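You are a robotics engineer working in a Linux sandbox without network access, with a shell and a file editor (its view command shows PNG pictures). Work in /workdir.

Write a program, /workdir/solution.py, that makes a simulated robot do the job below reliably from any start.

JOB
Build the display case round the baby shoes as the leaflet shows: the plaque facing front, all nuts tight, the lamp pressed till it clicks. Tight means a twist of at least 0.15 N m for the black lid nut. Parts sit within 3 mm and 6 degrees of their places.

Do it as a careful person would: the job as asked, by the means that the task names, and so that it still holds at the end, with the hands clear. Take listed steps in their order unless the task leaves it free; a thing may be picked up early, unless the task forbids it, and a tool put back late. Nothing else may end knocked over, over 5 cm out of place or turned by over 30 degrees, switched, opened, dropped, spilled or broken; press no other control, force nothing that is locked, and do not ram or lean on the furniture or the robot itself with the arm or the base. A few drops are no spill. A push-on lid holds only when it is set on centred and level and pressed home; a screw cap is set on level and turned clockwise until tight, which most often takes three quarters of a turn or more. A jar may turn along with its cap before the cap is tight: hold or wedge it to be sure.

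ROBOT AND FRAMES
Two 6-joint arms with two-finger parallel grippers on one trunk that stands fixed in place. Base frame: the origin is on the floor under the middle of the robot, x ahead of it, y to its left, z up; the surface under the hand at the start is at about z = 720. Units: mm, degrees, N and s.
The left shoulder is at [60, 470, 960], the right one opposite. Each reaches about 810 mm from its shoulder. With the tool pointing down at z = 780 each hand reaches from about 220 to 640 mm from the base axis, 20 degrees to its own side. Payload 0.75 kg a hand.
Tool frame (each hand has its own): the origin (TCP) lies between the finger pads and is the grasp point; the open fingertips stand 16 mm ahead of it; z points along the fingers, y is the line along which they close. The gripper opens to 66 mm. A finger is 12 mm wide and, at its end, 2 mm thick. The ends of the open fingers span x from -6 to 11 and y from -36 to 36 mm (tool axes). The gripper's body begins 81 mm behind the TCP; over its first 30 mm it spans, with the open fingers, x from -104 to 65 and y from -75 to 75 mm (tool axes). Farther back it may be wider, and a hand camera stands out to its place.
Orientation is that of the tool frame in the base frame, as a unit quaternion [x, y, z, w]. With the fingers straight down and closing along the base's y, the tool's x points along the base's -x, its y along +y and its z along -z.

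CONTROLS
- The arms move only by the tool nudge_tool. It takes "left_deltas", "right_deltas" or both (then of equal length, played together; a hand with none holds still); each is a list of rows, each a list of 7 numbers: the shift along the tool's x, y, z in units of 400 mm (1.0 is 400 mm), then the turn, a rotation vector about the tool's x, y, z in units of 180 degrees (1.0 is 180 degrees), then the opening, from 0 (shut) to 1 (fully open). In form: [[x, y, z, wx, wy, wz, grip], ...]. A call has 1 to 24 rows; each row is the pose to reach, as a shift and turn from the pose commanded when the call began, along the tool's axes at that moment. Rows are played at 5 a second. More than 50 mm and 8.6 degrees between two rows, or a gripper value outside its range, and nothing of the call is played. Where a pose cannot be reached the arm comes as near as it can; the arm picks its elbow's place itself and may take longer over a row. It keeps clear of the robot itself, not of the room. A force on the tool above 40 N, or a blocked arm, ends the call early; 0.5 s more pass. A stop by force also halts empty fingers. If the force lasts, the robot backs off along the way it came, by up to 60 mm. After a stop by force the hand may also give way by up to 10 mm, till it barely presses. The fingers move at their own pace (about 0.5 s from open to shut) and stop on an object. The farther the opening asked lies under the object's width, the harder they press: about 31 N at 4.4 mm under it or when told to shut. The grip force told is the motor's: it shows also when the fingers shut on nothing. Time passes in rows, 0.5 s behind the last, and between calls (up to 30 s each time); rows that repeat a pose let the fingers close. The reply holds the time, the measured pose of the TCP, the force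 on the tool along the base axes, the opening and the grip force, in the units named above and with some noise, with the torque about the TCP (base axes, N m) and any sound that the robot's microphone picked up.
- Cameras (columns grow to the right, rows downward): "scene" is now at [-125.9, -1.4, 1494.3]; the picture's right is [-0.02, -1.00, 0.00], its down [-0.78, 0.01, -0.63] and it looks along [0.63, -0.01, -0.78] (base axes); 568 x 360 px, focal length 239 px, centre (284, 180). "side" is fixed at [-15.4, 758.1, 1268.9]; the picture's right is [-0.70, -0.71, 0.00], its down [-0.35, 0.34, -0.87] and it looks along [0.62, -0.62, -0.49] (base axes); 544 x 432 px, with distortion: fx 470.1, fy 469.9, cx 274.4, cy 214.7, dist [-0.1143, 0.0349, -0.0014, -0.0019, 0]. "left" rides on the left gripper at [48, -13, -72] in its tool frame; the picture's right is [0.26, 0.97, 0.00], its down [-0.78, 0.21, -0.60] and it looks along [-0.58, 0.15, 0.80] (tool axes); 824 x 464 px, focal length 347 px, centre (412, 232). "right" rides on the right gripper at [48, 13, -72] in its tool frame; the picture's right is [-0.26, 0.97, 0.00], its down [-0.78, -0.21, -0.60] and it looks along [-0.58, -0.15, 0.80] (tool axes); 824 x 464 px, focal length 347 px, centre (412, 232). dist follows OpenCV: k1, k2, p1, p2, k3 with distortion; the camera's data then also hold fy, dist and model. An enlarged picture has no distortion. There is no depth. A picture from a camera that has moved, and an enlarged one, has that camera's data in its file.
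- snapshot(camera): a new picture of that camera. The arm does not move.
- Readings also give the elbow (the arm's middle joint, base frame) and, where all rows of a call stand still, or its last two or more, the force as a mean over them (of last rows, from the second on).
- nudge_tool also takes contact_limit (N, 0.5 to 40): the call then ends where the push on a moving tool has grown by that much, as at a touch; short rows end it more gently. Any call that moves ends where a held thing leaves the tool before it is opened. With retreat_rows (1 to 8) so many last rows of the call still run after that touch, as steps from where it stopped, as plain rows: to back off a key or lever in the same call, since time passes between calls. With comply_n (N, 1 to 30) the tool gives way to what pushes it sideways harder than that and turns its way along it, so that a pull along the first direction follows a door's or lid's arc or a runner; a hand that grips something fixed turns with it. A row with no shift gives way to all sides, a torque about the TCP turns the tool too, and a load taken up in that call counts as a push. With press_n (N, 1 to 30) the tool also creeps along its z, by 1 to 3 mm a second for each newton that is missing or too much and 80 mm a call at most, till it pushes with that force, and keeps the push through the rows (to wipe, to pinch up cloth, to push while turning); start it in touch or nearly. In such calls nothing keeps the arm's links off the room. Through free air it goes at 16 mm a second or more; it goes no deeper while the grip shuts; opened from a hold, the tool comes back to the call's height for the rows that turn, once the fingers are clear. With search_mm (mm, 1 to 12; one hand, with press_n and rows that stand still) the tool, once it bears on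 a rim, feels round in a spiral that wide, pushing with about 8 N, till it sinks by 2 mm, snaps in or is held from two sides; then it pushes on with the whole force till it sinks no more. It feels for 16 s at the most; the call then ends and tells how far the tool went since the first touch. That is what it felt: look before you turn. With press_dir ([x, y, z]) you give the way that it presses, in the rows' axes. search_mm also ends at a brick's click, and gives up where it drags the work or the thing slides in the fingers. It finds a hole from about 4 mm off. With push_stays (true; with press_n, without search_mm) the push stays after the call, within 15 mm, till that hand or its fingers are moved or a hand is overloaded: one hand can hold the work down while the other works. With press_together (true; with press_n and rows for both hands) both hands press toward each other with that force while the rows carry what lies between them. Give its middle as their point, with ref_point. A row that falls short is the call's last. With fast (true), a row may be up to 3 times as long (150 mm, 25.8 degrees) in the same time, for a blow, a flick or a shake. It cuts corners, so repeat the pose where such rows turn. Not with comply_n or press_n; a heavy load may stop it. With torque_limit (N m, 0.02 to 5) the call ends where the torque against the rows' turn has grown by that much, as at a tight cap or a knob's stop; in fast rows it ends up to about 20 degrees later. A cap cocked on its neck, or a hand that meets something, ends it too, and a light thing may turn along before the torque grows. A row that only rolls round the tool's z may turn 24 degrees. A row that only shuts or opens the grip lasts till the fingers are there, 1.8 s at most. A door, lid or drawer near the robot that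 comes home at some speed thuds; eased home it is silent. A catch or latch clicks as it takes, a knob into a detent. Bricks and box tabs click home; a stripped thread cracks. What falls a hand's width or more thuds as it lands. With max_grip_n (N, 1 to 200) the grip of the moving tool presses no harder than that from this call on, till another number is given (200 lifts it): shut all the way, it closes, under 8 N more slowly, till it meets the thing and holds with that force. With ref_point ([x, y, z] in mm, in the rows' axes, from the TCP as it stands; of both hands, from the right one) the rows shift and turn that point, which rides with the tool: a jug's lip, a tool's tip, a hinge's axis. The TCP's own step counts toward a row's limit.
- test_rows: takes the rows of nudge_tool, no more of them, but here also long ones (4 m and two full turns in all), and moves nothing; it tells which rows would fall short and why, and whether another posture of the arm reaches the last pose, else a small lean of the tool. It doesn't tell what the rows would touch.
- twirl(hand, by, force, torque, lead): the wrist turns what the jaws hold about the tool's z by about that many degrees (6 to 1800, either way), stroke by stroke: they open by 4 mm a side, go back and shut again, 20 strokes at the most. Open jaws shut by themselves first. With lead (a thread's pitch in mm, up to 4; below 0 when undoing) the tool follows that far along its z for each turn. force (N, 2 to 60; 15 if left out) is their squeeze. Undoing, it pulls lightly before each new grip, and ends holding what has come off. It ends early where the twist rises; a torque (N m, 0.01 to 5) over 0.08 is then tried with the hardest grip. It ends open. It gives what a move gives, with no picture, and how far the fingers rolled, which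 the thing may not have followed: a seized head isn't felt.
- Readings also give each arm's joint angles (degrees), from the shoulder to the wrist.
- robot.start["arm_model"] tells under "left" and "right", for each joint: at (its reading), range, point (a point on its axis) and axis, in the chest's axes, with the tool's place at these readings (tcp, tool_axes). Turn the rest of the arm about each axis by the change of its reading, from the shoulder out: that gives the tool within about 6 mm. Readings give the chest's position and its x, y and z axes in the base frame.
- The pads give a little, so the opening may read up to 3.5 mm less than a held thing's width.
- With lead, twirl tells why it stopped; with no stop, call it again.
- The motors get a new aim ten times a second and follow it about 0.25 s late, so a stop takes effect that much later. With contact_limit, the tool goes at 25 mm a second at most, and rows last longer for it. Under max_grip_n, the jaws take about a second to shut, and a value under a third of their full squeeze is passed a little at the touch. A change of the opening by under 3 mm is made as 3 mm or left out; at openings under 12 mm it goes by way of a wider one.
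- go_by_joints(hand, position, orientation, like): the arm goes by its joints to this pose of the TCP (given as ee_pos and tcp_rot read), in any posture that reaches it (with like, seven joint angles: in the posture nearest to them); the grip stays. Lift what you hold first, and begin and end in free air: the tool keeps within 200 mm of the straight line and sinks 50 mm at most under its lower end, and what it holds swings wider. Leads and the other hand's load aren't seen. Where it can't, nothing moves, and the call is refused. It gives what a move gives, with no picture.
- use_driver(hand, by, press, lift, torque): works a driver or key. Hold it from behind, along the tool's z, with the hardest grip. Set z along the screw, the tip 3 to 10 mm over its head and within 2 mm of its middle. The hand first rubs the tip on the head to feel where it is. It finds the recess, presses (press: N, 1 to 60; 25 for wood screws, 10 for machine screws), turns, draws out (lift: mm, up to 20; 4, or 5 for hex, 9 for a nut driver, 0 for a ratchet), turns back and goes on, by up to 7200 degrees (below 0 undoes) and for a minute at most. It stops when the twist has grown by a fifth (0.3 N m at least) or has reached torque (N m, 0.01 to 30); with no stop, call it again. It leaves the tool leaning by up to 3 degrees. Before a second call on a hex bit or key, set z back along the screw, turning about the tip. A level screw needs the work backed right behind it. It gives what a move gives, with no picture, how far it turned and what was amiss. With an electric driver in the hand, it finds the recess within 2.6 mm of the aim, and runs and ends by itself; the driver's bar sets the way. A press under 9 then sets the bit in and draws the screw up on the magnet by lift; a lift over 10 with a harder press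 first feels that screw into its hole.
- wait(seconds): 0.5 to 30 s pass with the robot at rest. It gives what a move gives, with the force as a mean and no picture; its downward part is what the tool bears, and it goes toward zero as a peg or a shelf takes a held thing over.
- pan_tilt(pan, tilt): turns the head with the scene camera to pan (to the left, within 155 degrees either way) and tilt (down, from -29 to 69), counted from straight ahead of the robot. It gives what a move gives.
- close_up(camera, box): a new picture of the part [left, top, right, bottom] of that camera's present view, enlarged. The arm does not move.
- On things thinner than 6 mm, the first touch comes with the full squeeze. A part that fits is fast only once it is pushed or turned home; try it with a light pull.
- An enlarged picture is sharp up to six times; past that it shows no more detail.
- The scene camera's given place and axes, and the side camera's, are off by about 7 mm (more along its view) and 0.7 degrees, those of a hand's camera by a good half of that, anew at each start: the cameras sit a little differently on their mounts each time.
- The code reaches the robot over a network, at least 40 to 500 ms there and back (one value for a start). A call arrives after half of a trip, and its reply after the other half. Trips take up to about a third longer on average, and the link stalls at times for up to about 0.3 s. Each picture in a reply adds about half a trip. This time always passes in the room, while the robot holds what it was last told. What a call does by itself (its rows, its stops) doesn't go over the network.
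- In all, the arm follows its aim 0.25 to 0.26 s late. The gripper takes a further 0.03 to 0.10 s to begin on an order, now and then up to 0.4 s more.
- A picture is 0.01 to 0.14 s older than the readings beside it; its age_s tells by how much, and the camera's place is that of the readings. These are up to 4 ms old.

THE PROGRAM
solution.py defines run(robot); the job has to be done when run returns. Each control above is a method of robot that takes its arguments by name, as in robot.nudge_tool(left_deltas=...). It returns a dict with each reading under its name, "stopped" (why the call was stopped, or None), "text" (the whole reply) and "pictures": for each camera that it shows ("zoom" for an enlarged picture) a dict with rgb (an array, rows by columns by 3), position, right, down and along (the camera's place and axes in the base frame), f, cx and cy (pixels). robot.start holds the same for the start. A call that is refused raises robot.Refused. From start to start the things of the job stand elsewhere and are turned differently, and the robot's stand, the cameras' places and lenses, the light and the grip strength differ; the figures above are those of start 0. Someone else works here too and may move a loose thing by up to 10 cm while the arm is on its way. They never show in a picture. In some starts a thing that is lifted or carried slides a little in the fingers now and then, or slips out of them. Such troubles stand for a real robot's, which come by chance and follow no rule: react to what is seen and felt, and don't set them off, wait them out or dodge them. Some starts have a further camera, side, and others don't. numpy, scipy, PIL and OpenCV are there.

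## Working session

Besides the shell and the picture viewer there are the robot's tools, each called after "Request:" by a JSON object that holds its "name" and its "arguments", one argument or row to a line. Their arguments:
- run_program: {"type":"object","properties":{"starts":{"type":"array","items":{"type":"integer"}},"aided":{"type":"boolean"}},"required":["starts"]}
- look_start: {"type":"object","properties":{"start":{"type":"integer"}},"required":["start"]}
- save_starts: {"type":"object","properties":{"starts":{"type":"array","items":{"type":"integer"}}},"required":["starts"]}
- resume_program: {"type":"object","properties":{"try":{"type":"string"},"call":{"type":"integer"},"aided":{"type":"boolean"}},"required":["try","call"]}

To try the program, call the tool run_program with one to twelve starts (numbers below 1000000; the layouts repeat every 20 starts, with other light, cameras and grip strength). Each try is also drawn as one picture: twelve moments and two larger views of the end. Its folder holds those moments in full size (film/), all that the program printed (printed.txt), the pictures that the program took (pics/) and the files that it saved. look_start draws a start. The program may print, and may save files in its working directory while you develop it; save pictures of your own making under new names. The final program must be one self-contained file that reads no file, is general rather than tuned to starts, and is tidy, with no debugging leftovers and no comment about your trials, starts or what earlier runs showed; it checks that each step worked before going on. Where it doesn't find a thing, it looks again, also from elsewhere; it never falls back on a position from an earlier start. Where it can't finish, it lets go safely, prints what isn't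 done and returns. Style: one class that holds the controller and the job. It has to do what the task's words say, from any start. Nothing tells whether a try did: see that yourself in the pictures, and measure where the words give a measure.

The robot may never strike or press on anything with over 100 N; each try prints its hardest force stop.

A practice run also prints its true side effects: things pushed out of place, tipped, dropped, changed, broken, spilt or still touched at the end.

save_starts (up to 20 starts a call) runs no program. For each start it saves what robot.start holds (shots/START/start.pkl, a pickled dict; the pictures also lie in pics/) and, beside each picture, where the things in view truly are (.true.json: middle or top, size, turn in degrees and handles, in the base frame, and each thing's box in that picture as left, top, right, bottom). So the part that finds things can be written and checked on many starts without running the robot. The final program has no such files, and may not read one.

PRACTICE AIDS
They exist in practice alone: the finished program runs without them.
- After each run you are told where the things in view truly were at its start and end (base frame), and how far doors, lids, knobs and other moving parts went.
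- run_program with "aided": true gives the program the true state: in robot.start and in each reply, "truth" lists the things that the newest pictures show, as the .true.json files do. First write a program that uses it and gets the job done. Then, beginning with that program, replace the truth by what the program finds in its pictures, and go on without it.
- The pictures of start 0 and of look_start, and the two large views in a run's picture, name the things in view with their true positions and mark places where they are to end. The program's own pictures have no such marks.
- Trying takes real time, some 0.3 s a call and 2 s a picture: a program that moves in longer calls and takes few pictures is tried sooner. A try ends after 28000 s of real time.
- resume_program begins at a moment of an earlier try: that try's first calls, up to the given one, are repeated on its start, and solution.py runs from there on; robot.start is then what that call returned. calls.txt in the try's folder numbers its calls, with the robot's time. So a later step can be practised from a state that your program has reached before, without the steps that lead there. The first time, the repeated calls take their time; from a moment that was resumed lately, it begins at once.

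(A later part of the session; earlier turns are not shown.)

```bash
cd /workdir && sed -n 900,1260p solution.py
```

```text
        return np.vstack(BASE.body + [rows for middle, rows in BASE.hollows.items() if middle not in filled])

    def see_case(self, view):
        """Corrects the filter by the base and its posts; the head, which sees all of it, tells whether it has been pushed."""
        if view.camera is self.head:
            self.base.seen = self.observe(view, self.base, self.base, [4, 4, 0, 0, 0, 2], self.base_model())
            return self.base.seen
        return any([self.observe(view, self.base, model=self.base_model())] + [self.observe(view, spot.thing) for spot in self.placed(POST)])

    def check(self, view, things):
        """Corrects the filter by a picture; tells for each thing whether it was there.

        A held thing may have slid in the fingers, but the head is too far away to tell that of a small one.
        """
        self.see_case(view)
        grips = {id(arm.held): arm.grip for arm in self.arms if arm.held and not (view.camera is self.head and arm.held.kind.tumbles)}
        return np.array([self.observe(view, thing, grips[id(thing)], [3.5, 0, 3.5, 0, 7, 0]) if id(thing) in grips
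                         else self.observe(view, thing, thing if thing.parent is None else None, [4, 4, 2.5, 2, 2, 6])
                         for thing in things], bool)

    def look(self, arm, *things):
        return self.check(self.snapshot(arm.camera), things)

    def study(self, arm, *things):
        """Looks at things on or over the base with the watching hand, the head and the working hand."""
        seen = [self.check(self.close_up(other.camera, *other.watched), things) for other in self.arms if other.watched]
        return np.any(seen + [self.check(self.close_up(self.head, self.base, *things), things), self.look(arm, *things)], 0)

    def picture_of(self, points, sides):
        """A picture of these points from the hand that can see them best from one of these sides, or None."""
        stand = self.vantage(self.arms, points, sides)
        if stand is None:
            return None
        self.make_way(stand.arm)
        stand.arm.opening = OPEN
        self.travel(stand.arm, stand.pose)
        return self.snapshot(stand.arm.camera)

    def still_there(self, thing):
        """Looks at a thing once more: with the head while the arms are out of the way, and then with a hand from the side."""
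        for arm in self.arms:
            self.park(arm)
        if self.check(self.close_up(self.head, self.base, thing), [thing])[0]:
            return True
        at = where(thing)
        view = self.picture_of(apply(at, thing.kind.solids[0]), [Z + at[:3, 1], Z - at[:3, 1]])
        return view is not None and self.check(view, [thing])[0]

    # ------------------------------------------------------------ finding things

    def standing(self):
        solids = [apply(where(thing), thing.kind.solids) for thing in self.things if thing is not self.mat]
        return np.vstack(solids + [apply(where(self.mat), LEAFLET)])

    def margins(self, point):
        """How far a point lies inside the mat, along the mat's two axes."""
        return MAT_SIZE / 2 - np.abs(apply(inverse(where(self.mat)), point)[:2])

    def stances(self, sort, pose, eye, leans):
        """How a thing may truly rest that looks from the eye as if it had this pose: on the mat, beside it or aslant."""
        middle, own, floor, mat = apply(pose, Z * sort.height / 2), pose[:3, :3], lowest(sort, pose), where(self.mat)
        margins = self.margins(middle)
        floors = [level for level, possible in ((floor, margins.min() > -8), (floor - MAT_HEIGHT, margins.min() < -4)) if possible]
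        turns = range(0, 180, 12) if sort is LID else [0] if np.abs(own[2]).max() > 0.99 else []
        flat = [(spin(Z, turn) @ pose, level) for level in floors for turn in turns]
        aslant = [(spin(axis, lean) @ pose, floors[-1]) for axis in own.T if abs(axis[2]) < 0.1 for lean in leans]
        if sort.tumbles and -sort.width - 6 < margins.min() < 10:
            across = mat[:3, margins.argmin()]
            rim_axis = np.cross(Z, across) * np.sign((middle - mat[:3, 3]) @ across)
            aslant += [(spin(rim_axis, lean) @ upright, TABLE) for lean in (20, 38) for upright in (pose, mat)]
        for ways, errors in ((flat, ([[5, 5, 0.4], [0.3, 0.3, 4]] @ np.abs(own)).ravel()), (aslant, [4, 4, 2, 7, 7, 7])):
            for turned, level in ways:
                turned = frame(middle, turned[:3, :3]) @ shift(z=-sort.height / 2)
                slide = (middle - eye) * (level - lowest(sort, turned)) / (middle - eye)[2]
                yield Record(pose=frame(slide) @ turned, errors=errors, aslant=ways is aslant)

    def candidates(self, view, sort, area, count, fallen):
        """Lists of stances in which things of a kind may rest; the likelier lists come first."""
        base = where(self.base)
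        floors = [(area, TABLE + MAT_HEIGHT + sort.raised, self.standing())]
        top = np.array([np.maximum(area[0], base[:2, 3] - [80, 115]), np.minimum(area[1], base[:2, 3] + [80, 115])])
        if (sort.tumbles or fallen) and np.all(top[1] - top[0] > 20):
            floors.append((top, base[2, 3] + ROOF * len(self.placed(LID)), NOTHING))
        for (area, level, taken), tip in itertools.product(floors, (0,) + sort.topples * fallen):
            side = spin(X, -tip) @ shift(z=-sort.height / 2)
            side[2, 3] -= lowest(sort, side)
            mark = moved(sort.model if fallen and sort is PLAQUE else sort.mark, side)
            period = 180 if sort is PLAQUE else 360 if tip else 0 if sort is LID else sort.period
            stride = min(15.0, 2.4 * sort.grain / np.ptp(mark[:, :2], axis=0).max() / DEG)
            square, every = (np.arange(0, max(period, 1), step) + yaw_of(base) for step in (90, stride))
            for yaws in [every] if fallen or len(every) < 8 else [square, every]:
                poses = likely_poses(view, mark, sort.grain, area, level, yaws, count, taken)
                yield [stance for rank, pose in enumerate(poses) for stance in
                       self.stances(sort, pose @ side, view.pose[:3, 3], range(-22, 23, 11) if fallen and rank < 4 else [])]

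    def can_rest(self, sort, pose, aslant, eye):
        """Whether a thing has room at this pose; if it is aslant, it also has to lean on something and to be in plain view."""
        solids, standing = apply(pose, sort.solids), self.standing()
        if not aslant:
            return clearance(solids, standing) > -1
        on_rim = -sort.width < self.margins(solids[0].mean(0)).min() < sort.width / 2
        leans = on_rim or clearance(solids, np.vstack([standing, *self.stands])) < 3.5
        return leans and clearance(solids, standing) > -7 and not hidden(solids[:1].mean(1) - eye, self.obstacles(opaque=True) - eye)[0]

    def doubted(self, thing, pose):
        """Whether a thing has been looked for in vain at about this place."""
        return any(sort is thing.kind and np.linalg.norm(pose[:3, 3] - point) < 12 for sort, point in self.mirages)

    def find(self, view, sort, area):
        """Looks in a picture for the lost things of a kind; in an unlikely place one has to show plainly."""
        missing = [thing for thing in self.lost if thing.kind is sort]
        fallen = any(thing.known for thing in missing)
        view.pose, models = where(view.camera), [sort.portrait] + [sort.model] * (fallen and sort is PLAQUE)

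        def fitted(pose, stance):
            thing = missing[0]
            thing.pose = pose
            if sort is PLAQUE and not brassy(view, pose) or clearance(apply(pose, sort.solids), self.standing()) < -10:
                return None
            fit = max((self.sight(view, self.admit(thing, stance.errors), model) for model in models), key=lambda fit: fit.match)
            fit.found, fit.stance = nudged(pose, self.gain(fit)[thing.slot] @ fit.step), stance
            far = all(other.known and np.linalg.norm(fit.found[:2, 3] - other.last) > 170 for other in missing)
            unlikely = far or self.doubted(thing, fit.found) or sort.pane and thing.home is not None
            fit.worth = fit.match - 0.07 * stance.aslant
            shows = fit.worth > (0.82 if unlikely else sort.sure) and fit.support > 12
            return fit if shows and self.can_rest(sort, fit.found, stance.aslant, view.pose[:3, 3]) else None

        batches = self.candidates(view, sort, area, 2 * len(missing) + (4 if sort.width > 30 else 10), fallen)
        for stances in [sum(batches, [])] if fallen else batches:
            for first in sorted((fit for stance in stances if (fit := fitted(stance.pose, stance))), key=lambda fit: -fit.worth):
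                flip = true_way_round(view, where(view.camera) @ first.pose) if sort is PLAQUE else shift()
                if fit := fitted(first.found @ flip, first.stance):
                    self.believe(fit)
                    self.enter(missing.pop(0))
                    if not missing:
                        return

    def enter(self, thing):
        """Counts a found thing among the known ones."""
        self.lost = [other for other in self.lost if other is not thing]
        self.things.append(thing)
        self.stands.append(NOTHING if thing.known else apply(where(thing), thing.kind.stand_solids))
        thing.known = True

    def find_lost(self, view, area):
        for sort, _ in KIT:
            if any(thing.kind is sort for thing in self.lost):
                self.find(view, sort, area)

    def lose(self, thing):
        """Strikes a thing from the known ones, so that it is searched for."""
        thing.parent, thing.pose = None, where(thing)
        thing.last, thing.sought = thing.pose[:2, 3], False
        self.things = [other for other in self.things if other is not thing]
        self.lost.append(thing)

    def give_up_on(self, thing):
        """Loses a thing and doubts the place where it seemed to be."""
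        self.mirages.append((thing.kind, where(thing)[:3, 3]))
        self.lose(thing)

    def look_in_rack(self, pane):
        """Looks for a fallen pane in its rack, along which it may have slid; if it does not show, the fingers may still tell."""
        pane.pose = pane.home
        self.enter(self.admit(pane, [12, 0.5, 0.3, 0.3, 0.3, 0.5]))
        if not self.still_there(pane) and self.doubted(pane, pane.home):
            self.lose(pane)

    def search(self):
        """Looks for the lost things with the head, and then with the hands, outwards from where they were last."""
        for thing in list(self.lost):
            if thing.kind.pane and thing.home is not None:
                self.look_in_rack(thing)
        view = self.overview()
        self.see_case(view)
        self.find_lost(view, self.area)
        low, high = self.area
        points = [np.array([x, y]) for x in np.linspace(low[0] + 70, high[0] - 70, 3) for y in np.linspace(low[1] + 70, high[1] - 70, 7)]
        while self.lost and points:
            points.sort(key=lambda point: min(np.linalg.norm(point - thing.last) for thing in self.lost))
            point = points.pop(0)
            view = self.picture_of(np.c_[point + rectangle(120, 120), np.full(4, TABLE + 20)], [Z])
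            if view is not None:
                self.see_case(view)
                self.find_lost(view, [np.maximum(point - 100, low), np.minimum(point + 100, high)])
        for thing in self.lost:
            thing.sought, self.mirages = True, []

    def find_base(self, view, yaws):
        """Looks all over the table for the base with what stands on it; tells whether it is there."""
        parts = [moved(spot.kind.mark, spot.seats[0]) for sort in (POST, LID, NUT) for spot in self.placed(sort)]
        last, model, fits = self.base.pose, np.vstack([self.base_model()] + parts), []
        view.pose = where(view.camera)
        for pose in likely_poses(view, model, BASE.grain, [(250, -350), (700, 350)], TABLE + MAT_HEIGHT + BASE_HEIGHT, yaws, 3):
            self.base.pose = pose
            fits.append((self.sight(view, self.admit(self.base, [8, 8, 0.1, 0.03, 0.03, 4]), model), pose))
        fit, pose = max(fits, key=lambda entry: entry[0].match)
        self.base.pose = pose if fit.good else last
        if fit.good:
            self.believe(fit)
        return fit.good

    def regain_base(self):
        """Looks for the base where it was, and failing that elsewhere; tells whether it is found."""
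        return (self.see_case(self.close_up(self.head, self.base))
                or self.find_base(self.overview(), yaw_of(where(self.base)) + np.arange(-60, 61, 6)))

    def survey(self):
        """Finds the base, the mat and the parts that the head can see."""
        for pan in (0, 10, -10):
            self.turn_head(pan)
            view = self.overview()
            if self.find_base(view, np.arange(0, 360, 6)):
                break
        else:
            raise RuntimeError('the base is not in sight')
        self.things.append(self.base)
        self.mat = self.admit(node(None, where(self.base) @ shift(33.5, 0, -BASE_HEIGHT), kind=MAT), [6, 6, 0.1, 0.03, 0.03, 1])
        self.observe(view, self.mat)
        self.things.append(self.mat)
        corners = apply(where(self.mat), MAT.solids[0])[:, :2]
        self.area = np.array([np.maximum(corners.min(0) - [45, 110], [195, -680]), corners.max(0) + [40, 110]])
        for sort, count in KIT:
            for _ in range(count):
                self.lose(node(None, shift(self.area[0, 0]), kind=sort, known=False, home=None))
        self.find_lost(view, self.area)

    # ------------------------------------------------------------ moving an arm

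    def take_readings(self, arm, reply):
        read = frame(reply[arm.name + '_ee_pos'], Rotation.from_quat(reply[arm.name + '_tcp_rot']).as_matrix())
        joints = backward(arm.shoulder, read)
        if arm.joints is not None:
            kept = np.exp(-np.linalg.norm(joints - arm.joints) / 40)
            arm.tool.pose = nudged(shift(), kept * step_between(shift(), arm.tool.pose))
            self.doubt[arm.tool.slot] *= kept
            self.doubt[:, arm.tool.slot] *= kept
            self.loosen(arm.tool, POSTURE_ERROR * np.sqrt(1 - kept ** 2))
        arm.joints, arm.gap, arm.reply = joints, reply[arm.name + '_finger_gap'], reply
        for seat, axis, angle in zip(arm.seats, JOINT_AXES, joints):
            seat.turn = spin(axis, angle)

    def joints_for(self, arm, pose):
        """The joint readings at which the tool truly has this pose."""
        joints = backward(arm.shoulder, pose)
        for _ in range(3):
            true = np.eye(4)
            for seat, axis, angle in zip(arm.seats, JOINT_AXES, joints):
                true = true @ seat.pose @ spin(axis, angle)
            joints = backward(arm.shoulder, forward(arm.shoulder, joints) @ inverse(true @ arm.seats[6].pose @ arm.tool.pose) @ pose)
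        return joints

    def aim_for(self, arm, joints, sense, push=0.0):
        """The pose to command so that the joints, coming in this sense, rest at these angles and the tool pushes down (N)."""
        trim = (arm.trim[0] * (1 - sense) + arm.trim[1] * (1 + sense)) / 2
        aim = joints - sag(joints) + sense * FRICTION_BAND - trim
        if push:
            tip = apply(where(arm.tool), PAD)
            levers = [np.cross(pose[:3, :3] @ axis, tip - pose[:3, 3])[2] for (_, pose), axis in zip(chain(arm.tool), JOINT_AXES)]
            aim -= push * np.array(levers) / 1000 / STIFFNESS
        return forward(arm.shoulder, aim)

    def send(self, arm, aims, **options):
        """Plays commanded poses as rows."""
        rows = [(step_between(arm.command, aim) / [400, 400, 400, 180, 180, 180]).tolist() + [arm.opening / OPEN] for aim in aims]
        reply = self.robot.nudge_tool(**{arm.name + '_deltas': rows}, **options)
        self.take_readings(arm, reply)
        arm.command, arm.parked = aims[-1], False
        self.clicks += any(line.startswith('heard') and ('snap' in line or 'click' in line) for line in reply['text'].splitlines())
        reply['stopped'] = reply['stopped'] or ('out of reach' if 'out of reach' in reply['text'] else None)
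        if reply['stopped']:
            arm.command, arm.in_step = self.aim_for(arm, arm.joints, np.zeros(6)), False
        if arm.held is not None and arm.gap < least_gap(arm.held.kind):
            thing, arm.held = arm.held, None
            self.lose(thing)
            raise RuntimeError(f'the {thing.kind.name} slipped out of the fingers')
        return reply

    def follow(self, arm, poses, learn=True, **options):
        """Takes the tool through true poses, one for each row; in free air it learns from how far it ends off the last."""
        if np.linalg.norm(wrist_of(poses[-1]) - where(arm.seats[0])[:3, 3]) > REACH + 14:
            raise RuntimeError(f'the {arm.name} arm does not reach that far')
        aims, joints = [arm.command], arm.joints
        for pose in poses:
            joints, before = self.joints_for(arm, pose), joints
            sense = np.clip((joints - before) / 0.04, -1, 1)
            last, step = aims[-1], step_between(aims[-1], self.aim_for(arm, joints, sense))
            pieces = int(max(np.linalg.norm(step[:3]) / 49, np.linalg.norm(step[3:]) / 8.4)) + 1
            aims += [nudged(last, step * (k + 1) / pieces) for k in range(pieces)]
        for first in range(1, len(aims), STROKE_ROWS + 1):
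            reply = self.send(arm, aims[first:first + STROKE_ROWS + 1], **options)
            if reply['stopped']:
                return reply
        if learn and arm.in_step and np.abs(arm.joints - joints).max() < 2.5:
            arm.trim = np.clip(arm.trim + 0.6 * (arm.joints - joints) * np.array([3 - sense, 3 + sense]) / 4, -2, 2)
        return reply

    def line(self, start, end, pace):
        """Poses along a straight line, slower towards its end."""
        step = step_between(start, end)
        count = int(max(np.linalg.norm(step[:3]) / pace, np.linalg.norm(step[3:]) / 7)) + 2
        shares = np.minimum(np.arange(1, count + 1) / (count - 0.7), 1)
        return [nudged(start, step * share) for share in shares]

    def move(self, arm, *goals, pace=30.0, **options):
        poses = [where(arm.tool)]
        for goal in goals:
            poses += self.line(poses[-1], goal, pace)
        return self.follow(arm, poses[1:], **options)

    def miss(self, arm, goal):
        return step_between(goal, where(arm.tool))

    def jump(self, arm, pose):
        """Goes by the joints, after which the commanded pose is known again."""
        arm.trim = np.zeros((2, 6))
        aim = self.aim_for(arm, self.joints_for(arm, pose), np.zeros(6))
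        self.take_readings(arm, self.robot.go_by_joints(hand=arm.name, position=aim[:3, 3].tolist(),
                                                        orientation=Rotation.from_matrix(aim[:3, :3]).as_quat().tolist()))
        arm.command, arm.in_step = aim, True

    def set_opening(self, arm, opening, **options):
        arm.opening = float(np.clip(opening, 0, OPEN))
        return self.send(arm, [arm.command] * 2, **options)

    def load_solids(self, arm):
        """The gripper and what it holds, in the tool's frame."""
        load = NOTHING if arm.held is None else apply(arm.grip.pose @ arm.held.pose, arm.held.kind.solids)
        return np.vstack([hand_solids(max(arm.gap, arm.opening), -arm.side), load])

    def within_reach(self, arm, pose):
        """The pose, drawn towards the shoulder as far as it has to be."""
        wrist = wrist_of(pose) - where(arm.seats[0])[:3, 3]
        share = np.sqrt(max(REACH ** 2 - wrist[2] ** 2, 0)) / np.linalg.norm(wrist[:2])
        return shift(*(wrist[:2] * min(share - 1, 0))) @ pose

    def swing(self, arm, start, end):
        """Poses along a straight line, on which the tool turns the way that its joints allow."""
        first, last = backward(arm.shoulder, start), backward(arm.shoulder, end)
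        turn = last - first
        angle = max(np.linalg.norm(step_between(start, end)[3:]), abs(turn[5] - turn[0]))
        count = int(max(np.linalg.norm(end[:3, 3] - start[:3, 3]) / 36, angle / 7.5)) + 1
        return [self.within_reach(arm, frame(start[:3, 3] + (end[:3, 3] - start[:3, 3]) * share,
                                             forward(arm.shoulder, first + turn * share)[:3, :3]))
                for share in np.arange(1, count + 1) / count]

    def leaned(self, arm, poses):
        """Tool poses, leaned about the pads towards the shoulder as far as it takes to reach them, but by 10 degrees at most."""
        shoulder, pads = where(arm.seats[0])[:3, 3], poses[..., :3, 3] + poses[..., :3, :3] @ PAD
        out, up = wrist_of(poses) - shoulder, wrist_of(poses) - pads
        angles = np.clip((np.linalg.norm(out, axis=-1, keepdims=True) - REACH + 2) / 180, 0, 10 * DEG)
        turns, leaned = Rotation.from_rotvec(unit(np.cross(out, up)) * angles).as_matrix(), poses.copy()
        leaned[..., :3, :3] = turns @ poses[..., :3, :3]
        leaned[..., :3, 3] = pads - leaned[..., :3, :3] @ PAD
        return leaned

    def travel(self, arm, goal):
        """Goes to a pose in free air, over the things on the table where they are in the way."""
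        solids, obstacles = self.load_solids(arm), self.obstacles(arm.held)
        start, goal = where(arm.tool), self.within_reach(arm, goal)
        room = min(18, *(clearance(apply(pose, solids), obstacles, 25) - 1 for pose in (start, goal)))
```

```bash
cd /workdir && sed -n 1260,1620p solution.py
```

```text
        room = min(18, *(clearance(apply(pose, solids), obstacles, 25) - 1 for pose in (start, goal)))
        for rise in range(0, 220, 20):
            level = min(start[2, 3], goal[2, 3]) + rise
            ends = [self.within_reach(arm, shift(z=max(level - pose[2, 3], 0)) @ pose) for pose in (start, goal)]
            across = self.swing(arm, *ends)
            if all(clearance(apply(pose, solids), obstacles, 25) > max(room, 2) for pose in across):
                break
        poses = self.line(start, ends[0], 30) if ends[0][2, 3] > start[2, 3] + 1 else []
        if not arm.in_step:
            if poses:
                self.follow(arm, poses)
            self.jump(arm, ends[0])
            poses = []
        arm.trim *= 0.7
        reply = self.follow(arm, poses + across + self.line(ends[1], goal, 30))
        if reply['stopped'] == 'out of reach' and np.linalg.norm(self.miss(arm, goal)[:3]) < 60:
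            self.jump(arm, goal)
        elif reply['stopped']:
            raise RuntimeError(f'the {arm.name} arm was stopped on its way: {reply["stopped"]}')
        if arm.held is not None:
            self.loosen(arm.grip, [0.4, 0, 0.4, 0, 1, 0])

    def park(self, arm):
        pose = shift(300, 520 * arm.side, 1020) @ DOWN
        if self.mat is None:
            self.jump(arm, pose)
        elif not arm.parked:
            self.travel(arm, pose)
        arm.parked, arm.watched = True, []

    def other(self, arm):
        return self.arms[arm is self.arms[0]]

    def make_way(self, arm):
        """Parks the other arm, so that this one can work."""
        arm.watched = []
        self.park(self.other(arm))

    # ------------------------------------------------------------ choosing hand and grasp

    def strain(self, arm, poses):
        """What speaks against these tool poses: infinite out of the arm's range, more near its end or an earlier failure."""
        shoulder = where(arm.seats[0])[:3, 3]
        flat = poses.reshape(-1, 4, 4)
        joints, stretch = backward(shoulder, flat), np.linalg.norm(wrist_of(flat) - shoulder, axis=1)
        spare = np.minimum(joints - JOINT_RANGES[:, 0], JOINT_RANGES[:, 1] - joints).min(1)
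        cost = np.clip((stretch - REACH + 30) / 30, 0, None) ** 2 * 0.6 + np.clip(1 - spare / 12, 0, None) + np.abs(joints[:, 5]) / 600
        for failed in arm.shunned:
            cost += 2.5 * ((np.linalg.norm(flat[:, :3, 3] - failed[:3, 3], axis=1) < 25)
                           & (np.sum(flat[:, :3, :3] * failed[:3, :3], (1, 2)) > 1 + 2 * np.cos(25 * DEG)))
        return np.where((stretch < REACH) & (spare > 0), cost, np.inf).reshape(poses.shape[:-2])

    def crowding(self, arm, poses, opening, obstacles, own=NOTHING):
        """What speaks against the gripper at these poses; own is a thing that only the fingers may come near.

        The arm keeps clear of the trunk by its readings, so there the pose as it would be read counts too.
        """
        hand, fingers, body = hand_solids(opening, -arm.side), np.inf, np.inf
        for pose in poses:
            solids = apply(pose, hand)
            fingers = min(fingers, clearance(solids[:4], obstacles))
            body = min(body, clearance(solids[4:], np.vstack([obstacles, own])))
            if solids[..., 0].min() < TRUNK[..., 0].max() + 50:
                body = min(body, clearance(apply(forward(arm.shoulder, self.joints_for(arm, pose)), hand), TRUNK))
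            if fingers < 0.8 or body < 4:
                return np.inf
        return max(0, 1 - fingers / 7) * 1.5 + (1 - body / 15)

    def taking(self, arm, thing):
        """The hand's ways to take a thing where it stands: the strain of each grasp, and a function for its crowding."""
        sort, obstacles, at = thing.kind, self.obstacles(thing), where(thing)
        grasps, costs = grasps_of(sort)
        picks, own = self.leaned(arm, at @ grasps) if sort.pane or at[2, 2] < 0.5 else at @ grasps, apply(at, sort.solids)
        leans = np.linalg.norm(picks[:, :3, 2] - (at @ grasps)[:, :3, 2], axis=1) / DEG

        @functools.cache
        def crowding(index):
            poses = [picks[index], picks[index] @ shift(z=-35)]
            return min((self.crowding(arm, poses, opening, obstacles, own) + cost, opening)
                       for opening, cost in ((opening_for(sort, grasps[index]), 0), (span(sort, grasps[index]) + 11, 0.7)))

        return costs + awkwardness(picks) + leans + np.maximum(self.strain(arm, picks), self.strain(arm, shift(z=25) @ picks)), crowding

    def setting(self, arm, thing, spot):
        """The same for setting it down at a place, for each grasp and seat."""
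        grasps, costs = grasps_of(thing.kind)
        sets, obstacles = (where(self.base) @ spot.seats) @ grasps[:, None], self.obstacles(thing)
        known = {}

        def crowding(index, seat):
            pose = sets[index, seat]
            key = tuple(pose.round(2).ravel())
            if key not in known:
                known[key] = self.crowding(arm, [pose, pose @ shift(z=-30)], span(thing.kind, grasps[index]) + 6, obstacles)
            return known[key]

        strain = np.maximum(self.strain(arm, sets), self.strain(arm, shift(z=spot.depth + 12) @ sets))
        return costs[:, None] + awkwardness(sets) + strain, crowding

    def direct_plan(self, arm, thing, spot, limit):
        """The best way for one hand to bring a thing to a place, if it costs less than limit."""
        (take, at_take), (put, at_put), best = self.taking(arm, thing), self.setting(arm, thing, spot), None
        least = take + put.min(1)
        for index in np.argsort(least):
            if least[index] >= limit:
                break
            for seat in np.argsort(put[index]):
                cost = take[index] + at_take(index)[0] + put[index, seat]
                if cost >= limit:
                    break
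                cost += at_put(index, seat)
                if cost < limit:
                    limit, best = cost, Record(cost=cost, thing=thing, arm=arm, grasp=grasps_of(thing.kind)[0][index],
                                               opening=at_take(index)[1], spot=spot, seat=spot.seats[seat], passing=None)
        return best

    def passing_plan(self, giver, taker, thing, spot, limit):
        """The best way to take a thing with one hand and pass it to the other."""
        (take, at_take), (put, at_put) = self.taking(giver, thing), self.setting(taker, thing, spot)
        grasps = grasps_of(thing.kind)[0]
        if min(take) + put.min() + 2 >= limit:
            return None
        take = np.array([cost + at_take(index)[0] if cost < limit else np.inf for index, cost in enumerate(take)])
        for index, seat in np.argwhere(put < limit):
            put[index, seat] += at_put(index, seat)
        bodies = grasps[:, :3, 3] - 110 * grasps[:, :3, 2]
        total = np.where(np.linalg.norm(bodies[:, None] - bodies, axis=2) > 125, take[:, None] + put.min(1) + 2, np.inf)
        middle = frame(-np.mean(thing.kind.holds, 0))
        meetings = np.array([shift(x, y, 905) @ spin(Z, yaw) @ spin(Y, pitch) @ middle for x in (330, 380) for y in (-70, 0, 70)
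                             for yaw in (-110, -90, -70, 70, 90, 110) for pitch in (-20, 0, 20)])
        for first, second in zip(*np.unravel_index(np.argsort(total, axis=None)[:6000], total.shape)):
            if total[first, second] >= limit:
                break
            giving, taking = ([apply(grasp @ shift(z=-back), hand_solids(opening_for(thing.kind, grasp), -arm.side)) for back in (0, 40)]
                              for grasp, arm in ((grasps[first], giver), (grasps[second], taker)))
            if clearance(giving[0], np.vstack(taking)) > 12 and clearance(giving[1], taking[0]) > 12:
                strain = sum(self.strain(arm, meetings @ grasps[index] @ shift(z=-back))
                             for index, arm in ((first, giver), (second, taker)) for back in (0, 60))
                strain += np.abs(meetings[:, 2, 0])
                if np.isfinite(strain.min()):
                    passing = Record(arm=taker, grasp=grasps[second], meeting=meetings[strain.argmin()])
                    return Record(cost=total[first, second], thing=thing, arm=giver, grasp=grasps[first], opening=at_take(first)[1],
                                  spot=spot, seat=spot.seats[put[second].argmin()], passing=passing)
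        return None

    def free_spots(self, thing):
        """Level places with room for a thing and the fingers: on the mat and, for a small thing, on the base or the lid."""
        size, base, obstacles = np.ptp(thing.kind.solids, axis=(0, 1)), where(self.base), self.obstacles(thing)
        spots = [(where(self.mat) @ shift(x, y) @ spin(Z, -90), 48) for x in range(-120, 121, 24) for y in range(-384, 385, 24)]
        if thing.kind.tumbles and self.placed(LID):
            spots += [(base @ shift(x, y, ROOF), 40) for x in (-22, 22) for y in (-62, 62)]
        if thing.kind.tumbles and not self.placed(POST):
            spots += [(base @ shift(x, -104), 10) for x in (-10, 10, 30)]
        return [pose for pose, margin in spots if clearance(apply(pose, block((*size[:2] + margin, 10), low=3)), obstacles) > 0]

    def resting_place(self, sort, pose, *mouths):
        pose = inverse(where(self.base)) @ pose
        return place(sort, *pose[:3, 3], yaw_of(pose), *mouths)

    def relay_plan(self, giver, taker, thing, spot, limit):
        """The best way to set a thing down where the other hand can fetch it."""
        if self.taking(giver, thing)[0].min() + self.setting(taker, thing, spot)[0].min() + 2.5 >= limit:
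            return None
        poses = sorted(self.free_spots(thing), key=lambda pose: max(np.linalg.norm(pose[:3, 3] - arm.shoulder) for arm in self.arms))
        home, best = thing.pose, None
        near, far = poses[:3] + poses[4:9:2], poses[12::8]
        for pose, yaw in itertools.product(near + far, range(0, thing.kind.period or 1, 30)):
            if best is not None and any(pose is other for other in far):
                break
            thing.pose = pose @ spin(Z, yaw)
            onward = self.direct_plan(taker, thing, spot, limit - 2.5)
            thing.pose = home
            if onward is not None:
                rest, left = self.resting_place(thing.kind, pose @ spin(Z, yaw)), limit - 2.5 - onward.cost
                first = self.direct_plan(giver, thing, rest, left)
                if first is None and best is None and thing.kind is PLAQUE:
                    first = self.passing_plan(giver, self.other(giver), thing, rest, left)
                if first is not None:
                    first.cost += 2.5 + onward.cost
                    limit, best = first.cost, first
        return best

    def plan(self, things, spot):
        """The best way to get one of these things to a place, or None. Either end of a lying post may become its top."""
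        ways, best = [(self.direct_plan, [arm]) for arm in self.arms], None
        ways += [(self.passing_plan, arms) for arms in itertools.permutations(self.arms) if not spot.kind.tumbles]
        ways += [(self.relay_plan, arms) for arms in itertools.product(self.arms, repeat=2) if spot.kind.tumbles or spot.kind.topples]
        for (planner, arms), thing in itertools.product(ways, things):
            home, either_way = thing.pose, thing.kind is POST and thing.pose[2, 2] < 0.5
            for thing.pose in (home, home @ shift(z=POST.height) @ spin(Y, 180)) if either_way else (home,):
                if found := planner(*arms, thing, spot, 25.0 if best is None else best.cost):
                    best, found.pose = found, thing.pose
            thing.pose = home
        if best is not None:
            best.thing.pose = best.pose
        return best

    def walled_in(self, thing):
        """Whether no hand could take a loose thing once the case stands."""
        self.stands.append(apply(where(self.base), CASE))
        ways = [self.taking(arm, thing) for arm in self.arms]
        self.stands.pop()
        return not any(np.isfinite(crowding(index)[0]) for costs, crowding in ways for index in np.flatnonzero(np.isfinite(costs)))

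    def escape_plan(self, thing):
        """The best way to move a thing to a free spot well away from the base."""
        case, best = apply(where(self.base), CASE), None
        poses = [pose for pose in self.free_spots(thing) if pose[0, 3] > 250 and clearance(apply(pose, thing.kind.solids), case, 45) >= 45]
        for pose, arm in itertools.product(sorted(poses, key=lambda pose: np.linalg.norm(pose[:2, 3] - case.mean(1)[0, :2]))[:8], self.arms):
            best = self.direct_plan(arm, thing, self.resting_place(thing.kind, pose), 25.0 if best is None else best.cost) or best
        return best

    def turning_plan(self, spot):
        """The hand, and its grasps round a nut from first to last, for a long clockwise stroke with little tilt."""
        at, obstacles, best = where(self.base) @ spot.seats[0], self.obstacles(spot.thing), None
        for tilt, arm in itertools.product(sorted(range(-50, 51, 5), key=abs), self.arms):
            if best is not None and best.worth > 7.5 * STROKE_ROWS - 1.5 * abs(tilt):
                break
            grasps = np.array([grasp_at((0, 0, 8.5), turn, tilt) for turn in np.arange(0, -360, -7.5)])
            poses = at @ grasps
            costs = np.maximum(self.strain(arm, poses), self.strain(arm, shift(z=20) @ poses))
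            for index in np.flatnonzero(np.isfinite(costs)):
                costs[index] += self.crowding(arm, [poses[index]], NUT.width + 12, obstacles)
            rolls = backward(arm.shoulder, poses)[:, 5]
            for first in np.flatnonzero(np.isfinite(costs)):
                run = (first + np.arange(STROKE_ROWS + 1)) % len(poses)
                run = run[np.cumprod(np.isfinite(costs[run]) & (np.abs(np.diff(rolls[run], prepend=rolls[first])) < 30)) > 0]
                worth = 7.5 * (len(run) - 1) - 1.5 * abs(tilt) - 10 * costs[run].mean()
                if len(run) > 3 and (best is None or worth > best.worth):
                    best = Record(worth=worth, arm=arm, grasps=grasps[run])
        return best

    def vantage(self, arms, points, sides, worker=None):
        """The hand and pose from which these points are best seen, as nearly as may be from one of these sides, or None.

        It keeps away from the arm worker and from the room under it.
        """
        obstacles, best, limit = self.obstacles(), None, 12.0
        busy = NOTHING if worker is None else self.arm_solids(worker, True)
        screens = np.vstack([self.obstacles(worker and worker.held, opaque=True), busy])
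        busy = np.vstack([busy - depth * Z for depth in (0, 55, 110)])
        options = np.array(list(itertools.product(range(0, 360, 15), range(-15, 61, 15), (230, 290, 350))))
        for arm in arms:
            lens, ray = arm.camera.pose[:3, 3], arm.camera.pose[:3, :3] @ unit([0, -0.3, 1])
            poses = np.array([frame(points.mean(0)) @ spin(Z, yaw) @ spin(Y, -tilt) @ DOWN @ frame(-lens - distance * ray)
                              for yaw, tilt, distance in options])
            costs = self.strain(arm, poses) + options[:, 2] / 200 + 6 * (1 + np.min(poses[:, :3, :3] @ ray @ unit(sides).T, 1))
            if worker is not None:
                costs[(wrist_of(poses)[:, 1] - wrist_of(where(worker.tool))[1]) * arm.side < 80] = np.inf
            for index in np.argsort(costs):
                if costs[index] >= limit:
                    break
                hand, eye = apply(poses[index], hand_solids(OPEN, -arm.side)), apply(poses[index], lens)
                cost = costs[index] + 4 * hidden(points - eye, screens - eye).mean()
                if cost < limit and clearance(hand, obstacles, 30) >= 30 and clearance(hand, busy, 45) >= 45:
                    limit, best = cost, Record(arm=arm, pose=poses[index])
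        return best

    # ------------------------------------------------------------ taking things

    def calibrate(self, arm):
        """Measures the arm against the base, and the camera against the fingers."""
        fingers = node(arm.tool, shift(), kind=kind('fingers', finger_edges(OPEN), [NOTHING], 360, good=0.7))
        toward = unit(np.r_[where(self.base)[:2, 3] - arm.shoulder[:2], 0])
        heading, seen, views = np.arctan2(toward[1], toward[0]) / DEG, 0, []
        self.make_way(arm)
        for back, height, yaw, tilt, arm.opening in ((170, 190, 0, 0, OPEN), (90, 150, 50, -5, 40), (20, 170, 150, -25, 24),
                                                     (110, 150, -55, 10, OPEN)):
            turn = spin(Z, heading + yaw * arm.side) @ spin(Y, -tilt) @ DOWN
            self.travel(arm, frame(where(self.base)[:3, 3] - back * toward + height * Z) @ turn)
            views.append((self.snapshot(arm.camera), finger_edges(arm.gap)))
            seen += self.see_case(views[-1][0])
        views.sort(key=lambda entry: -self.sight(entry[0], fingers, entry[1]).match)
        if sum(self.observe(view, fingers, model=model) for view, model in views) == 0 or seen < 2:
            raise RuntimeError(f'the {arm.name} hand does not see its fingers and the base')

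    def settle(self, arm, goal):
        for _ in range(3):
            if np.linalg.norm(self.miss(arm, goal)[:3]) > 2:
                self.follow(arm, [goal])

    def reach_for(self, arm, thing, grasp, opening, distances):
        """Brings the open fingers round a thing, looking at it from these distances on the way; tells whether it was there.

        A clear pane may not show edge on, so that is left to the fingers to tell.
        """
        def goal(distance):
            return self.within_reach(arm, self.leaned(arm, where(thing) @ grasp) @ shift(z=-distance))

        arm.opening, self.intent = OPEN if thing.parent is None else opening, (arm, goal(0))
        self.travel(arm, goal(distances[0]))
        for distance in distances[1:] + (7,):
            if not self.look(arm, thing)[0] and thing.parent is None and not (thing.kind.pane and thing.kind.clear):
                return False
            arm.opening = opening
            self.move(arm, goal(distance), pace=16)
        self.move(arm, goal(0), pace=8)
        self.settle(arm, goal(0))
        if np.linalg.norm(self.miss(arm, goal(0))[:3]) > 4.5:
            raise RuntimeError(f'the fingers do not get round the {thing.kind.name}')
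        return True

    def squeeze(self, arm, sort, grasp):
        """Shuts the fingers; tells whether such a thing is between them."""
        self.set_opening(arm, 0)
        return least_gap(sort) < arm.gap < span(sort, grasp) * 1.45 + 3

    def attach(self, arm, thing, grasp):
        """Takes a thing to be held by the shut fingers, which have drawn it to their middle."""
        off = step_between(shift(), frame(-PAD) @ inverse(where(arm.tool)) @ where(thing) @ grasp @ frame(PAD))
        slopes = self.slopes(arm.tool, thing)[0]
        lengthwise = np.abs(grasp[0, :3]) * np.sqrt(slopes @ self.doubt @ slopes) * thing.kind.pane
        thing.parent, thing.pose, arm.held = arm.grip, frame(-PAD) @ inverse(grasp), thing
        arm.grip.pose = nudged(frame(PAD), off * [1, 0, 1, 0, 1, 0])
        self.admit(thing, np.zeros(6))
        self.admit(arm.grip, [*np.maximum([1.0, 0.4, 1.0], lengthwise), 1 + 30 * abs(grasp[2, 1]), 2.0, 1.0 if thing.kind.period else 0.1])

    def pick(self, plan):
        """Takes a thing and lifts it; at a flat one the fingertips go down until they touch the floor."""
        arm, thing, sort = plan.arm, plan.thing, plan.thing.kind
        above, deeper = sort.height - plan.grasp[2, 3] + 28, 2.5 * (span(sort, plan.grasp) != sort.width)
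        grasp = frame(-deeper * where(thing)[2, :3]) @ plan.grasp
        self.make_way(arm)
        if not (self.reach_for(arm, thing, grasp, plan.opening, (above + 45, above)) and self.squeeze(arm, sort, grasp)):
            self.give_up_on(thing)
            raise RuntimeError(f'the {sort.name} is not where it was')
        if thing.home is None:
            thing.home = where(thing)
        self.attach(arm, thing, plan.grasp)
        self.move(arm, self.within_reach(arm, shift(z=35) @ where(arm.tool)), pace=10)
        self.look(arm, thing)

    def withdraw(self, arm, distance):
        """Opens the fingers where they press on something, and draws them back."""
        if arm.opening < arm.gap - 1.5:
            self.set_opening(arm, arm.gap + 10)
        self.move(arm, self.within_reach(arm, where(arm.tool) @ shift(z=-distance)), pace=16, learn=False)

    def pass_on(self, giver, passing):
        taker, thing = passing.arm, giver.held
        self.travel(giver, passing.meeting @ self.in_hand(giver))
        self.study(giver, thing)
        self.reach_for(taker, thing, passing.grasp, opening_for(thing.kind, passing.grasp), (60, 35))
        if not self.squeeze(taker, thing.kind, passing.grasp):
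            raise RuntimeError(f'the {taker.name} hand missed the {thing.kind.name}')
        self.attach(taker, thing, passing.grasp)
        giver.held = None
        self.set_opening(giver, giver.gap + 20)
        self.withdraw(giver, 60)
        self.make_way(taker)
        self.look(taker, thing)

    # ------------------------------------------------------------ putting things in

    def in_hand(self, arm):
        """The tool's pose in the frame of the thing that it holds."""
        return inverse(arm.grip.pose @ arm.held.pose)

    def carrying(self, arm, pose):
        """The tool's pose when the thing that it holds has this pose in the base's frame."""
        return where(self.base) @ pose @ self.in_hand(arm)
```

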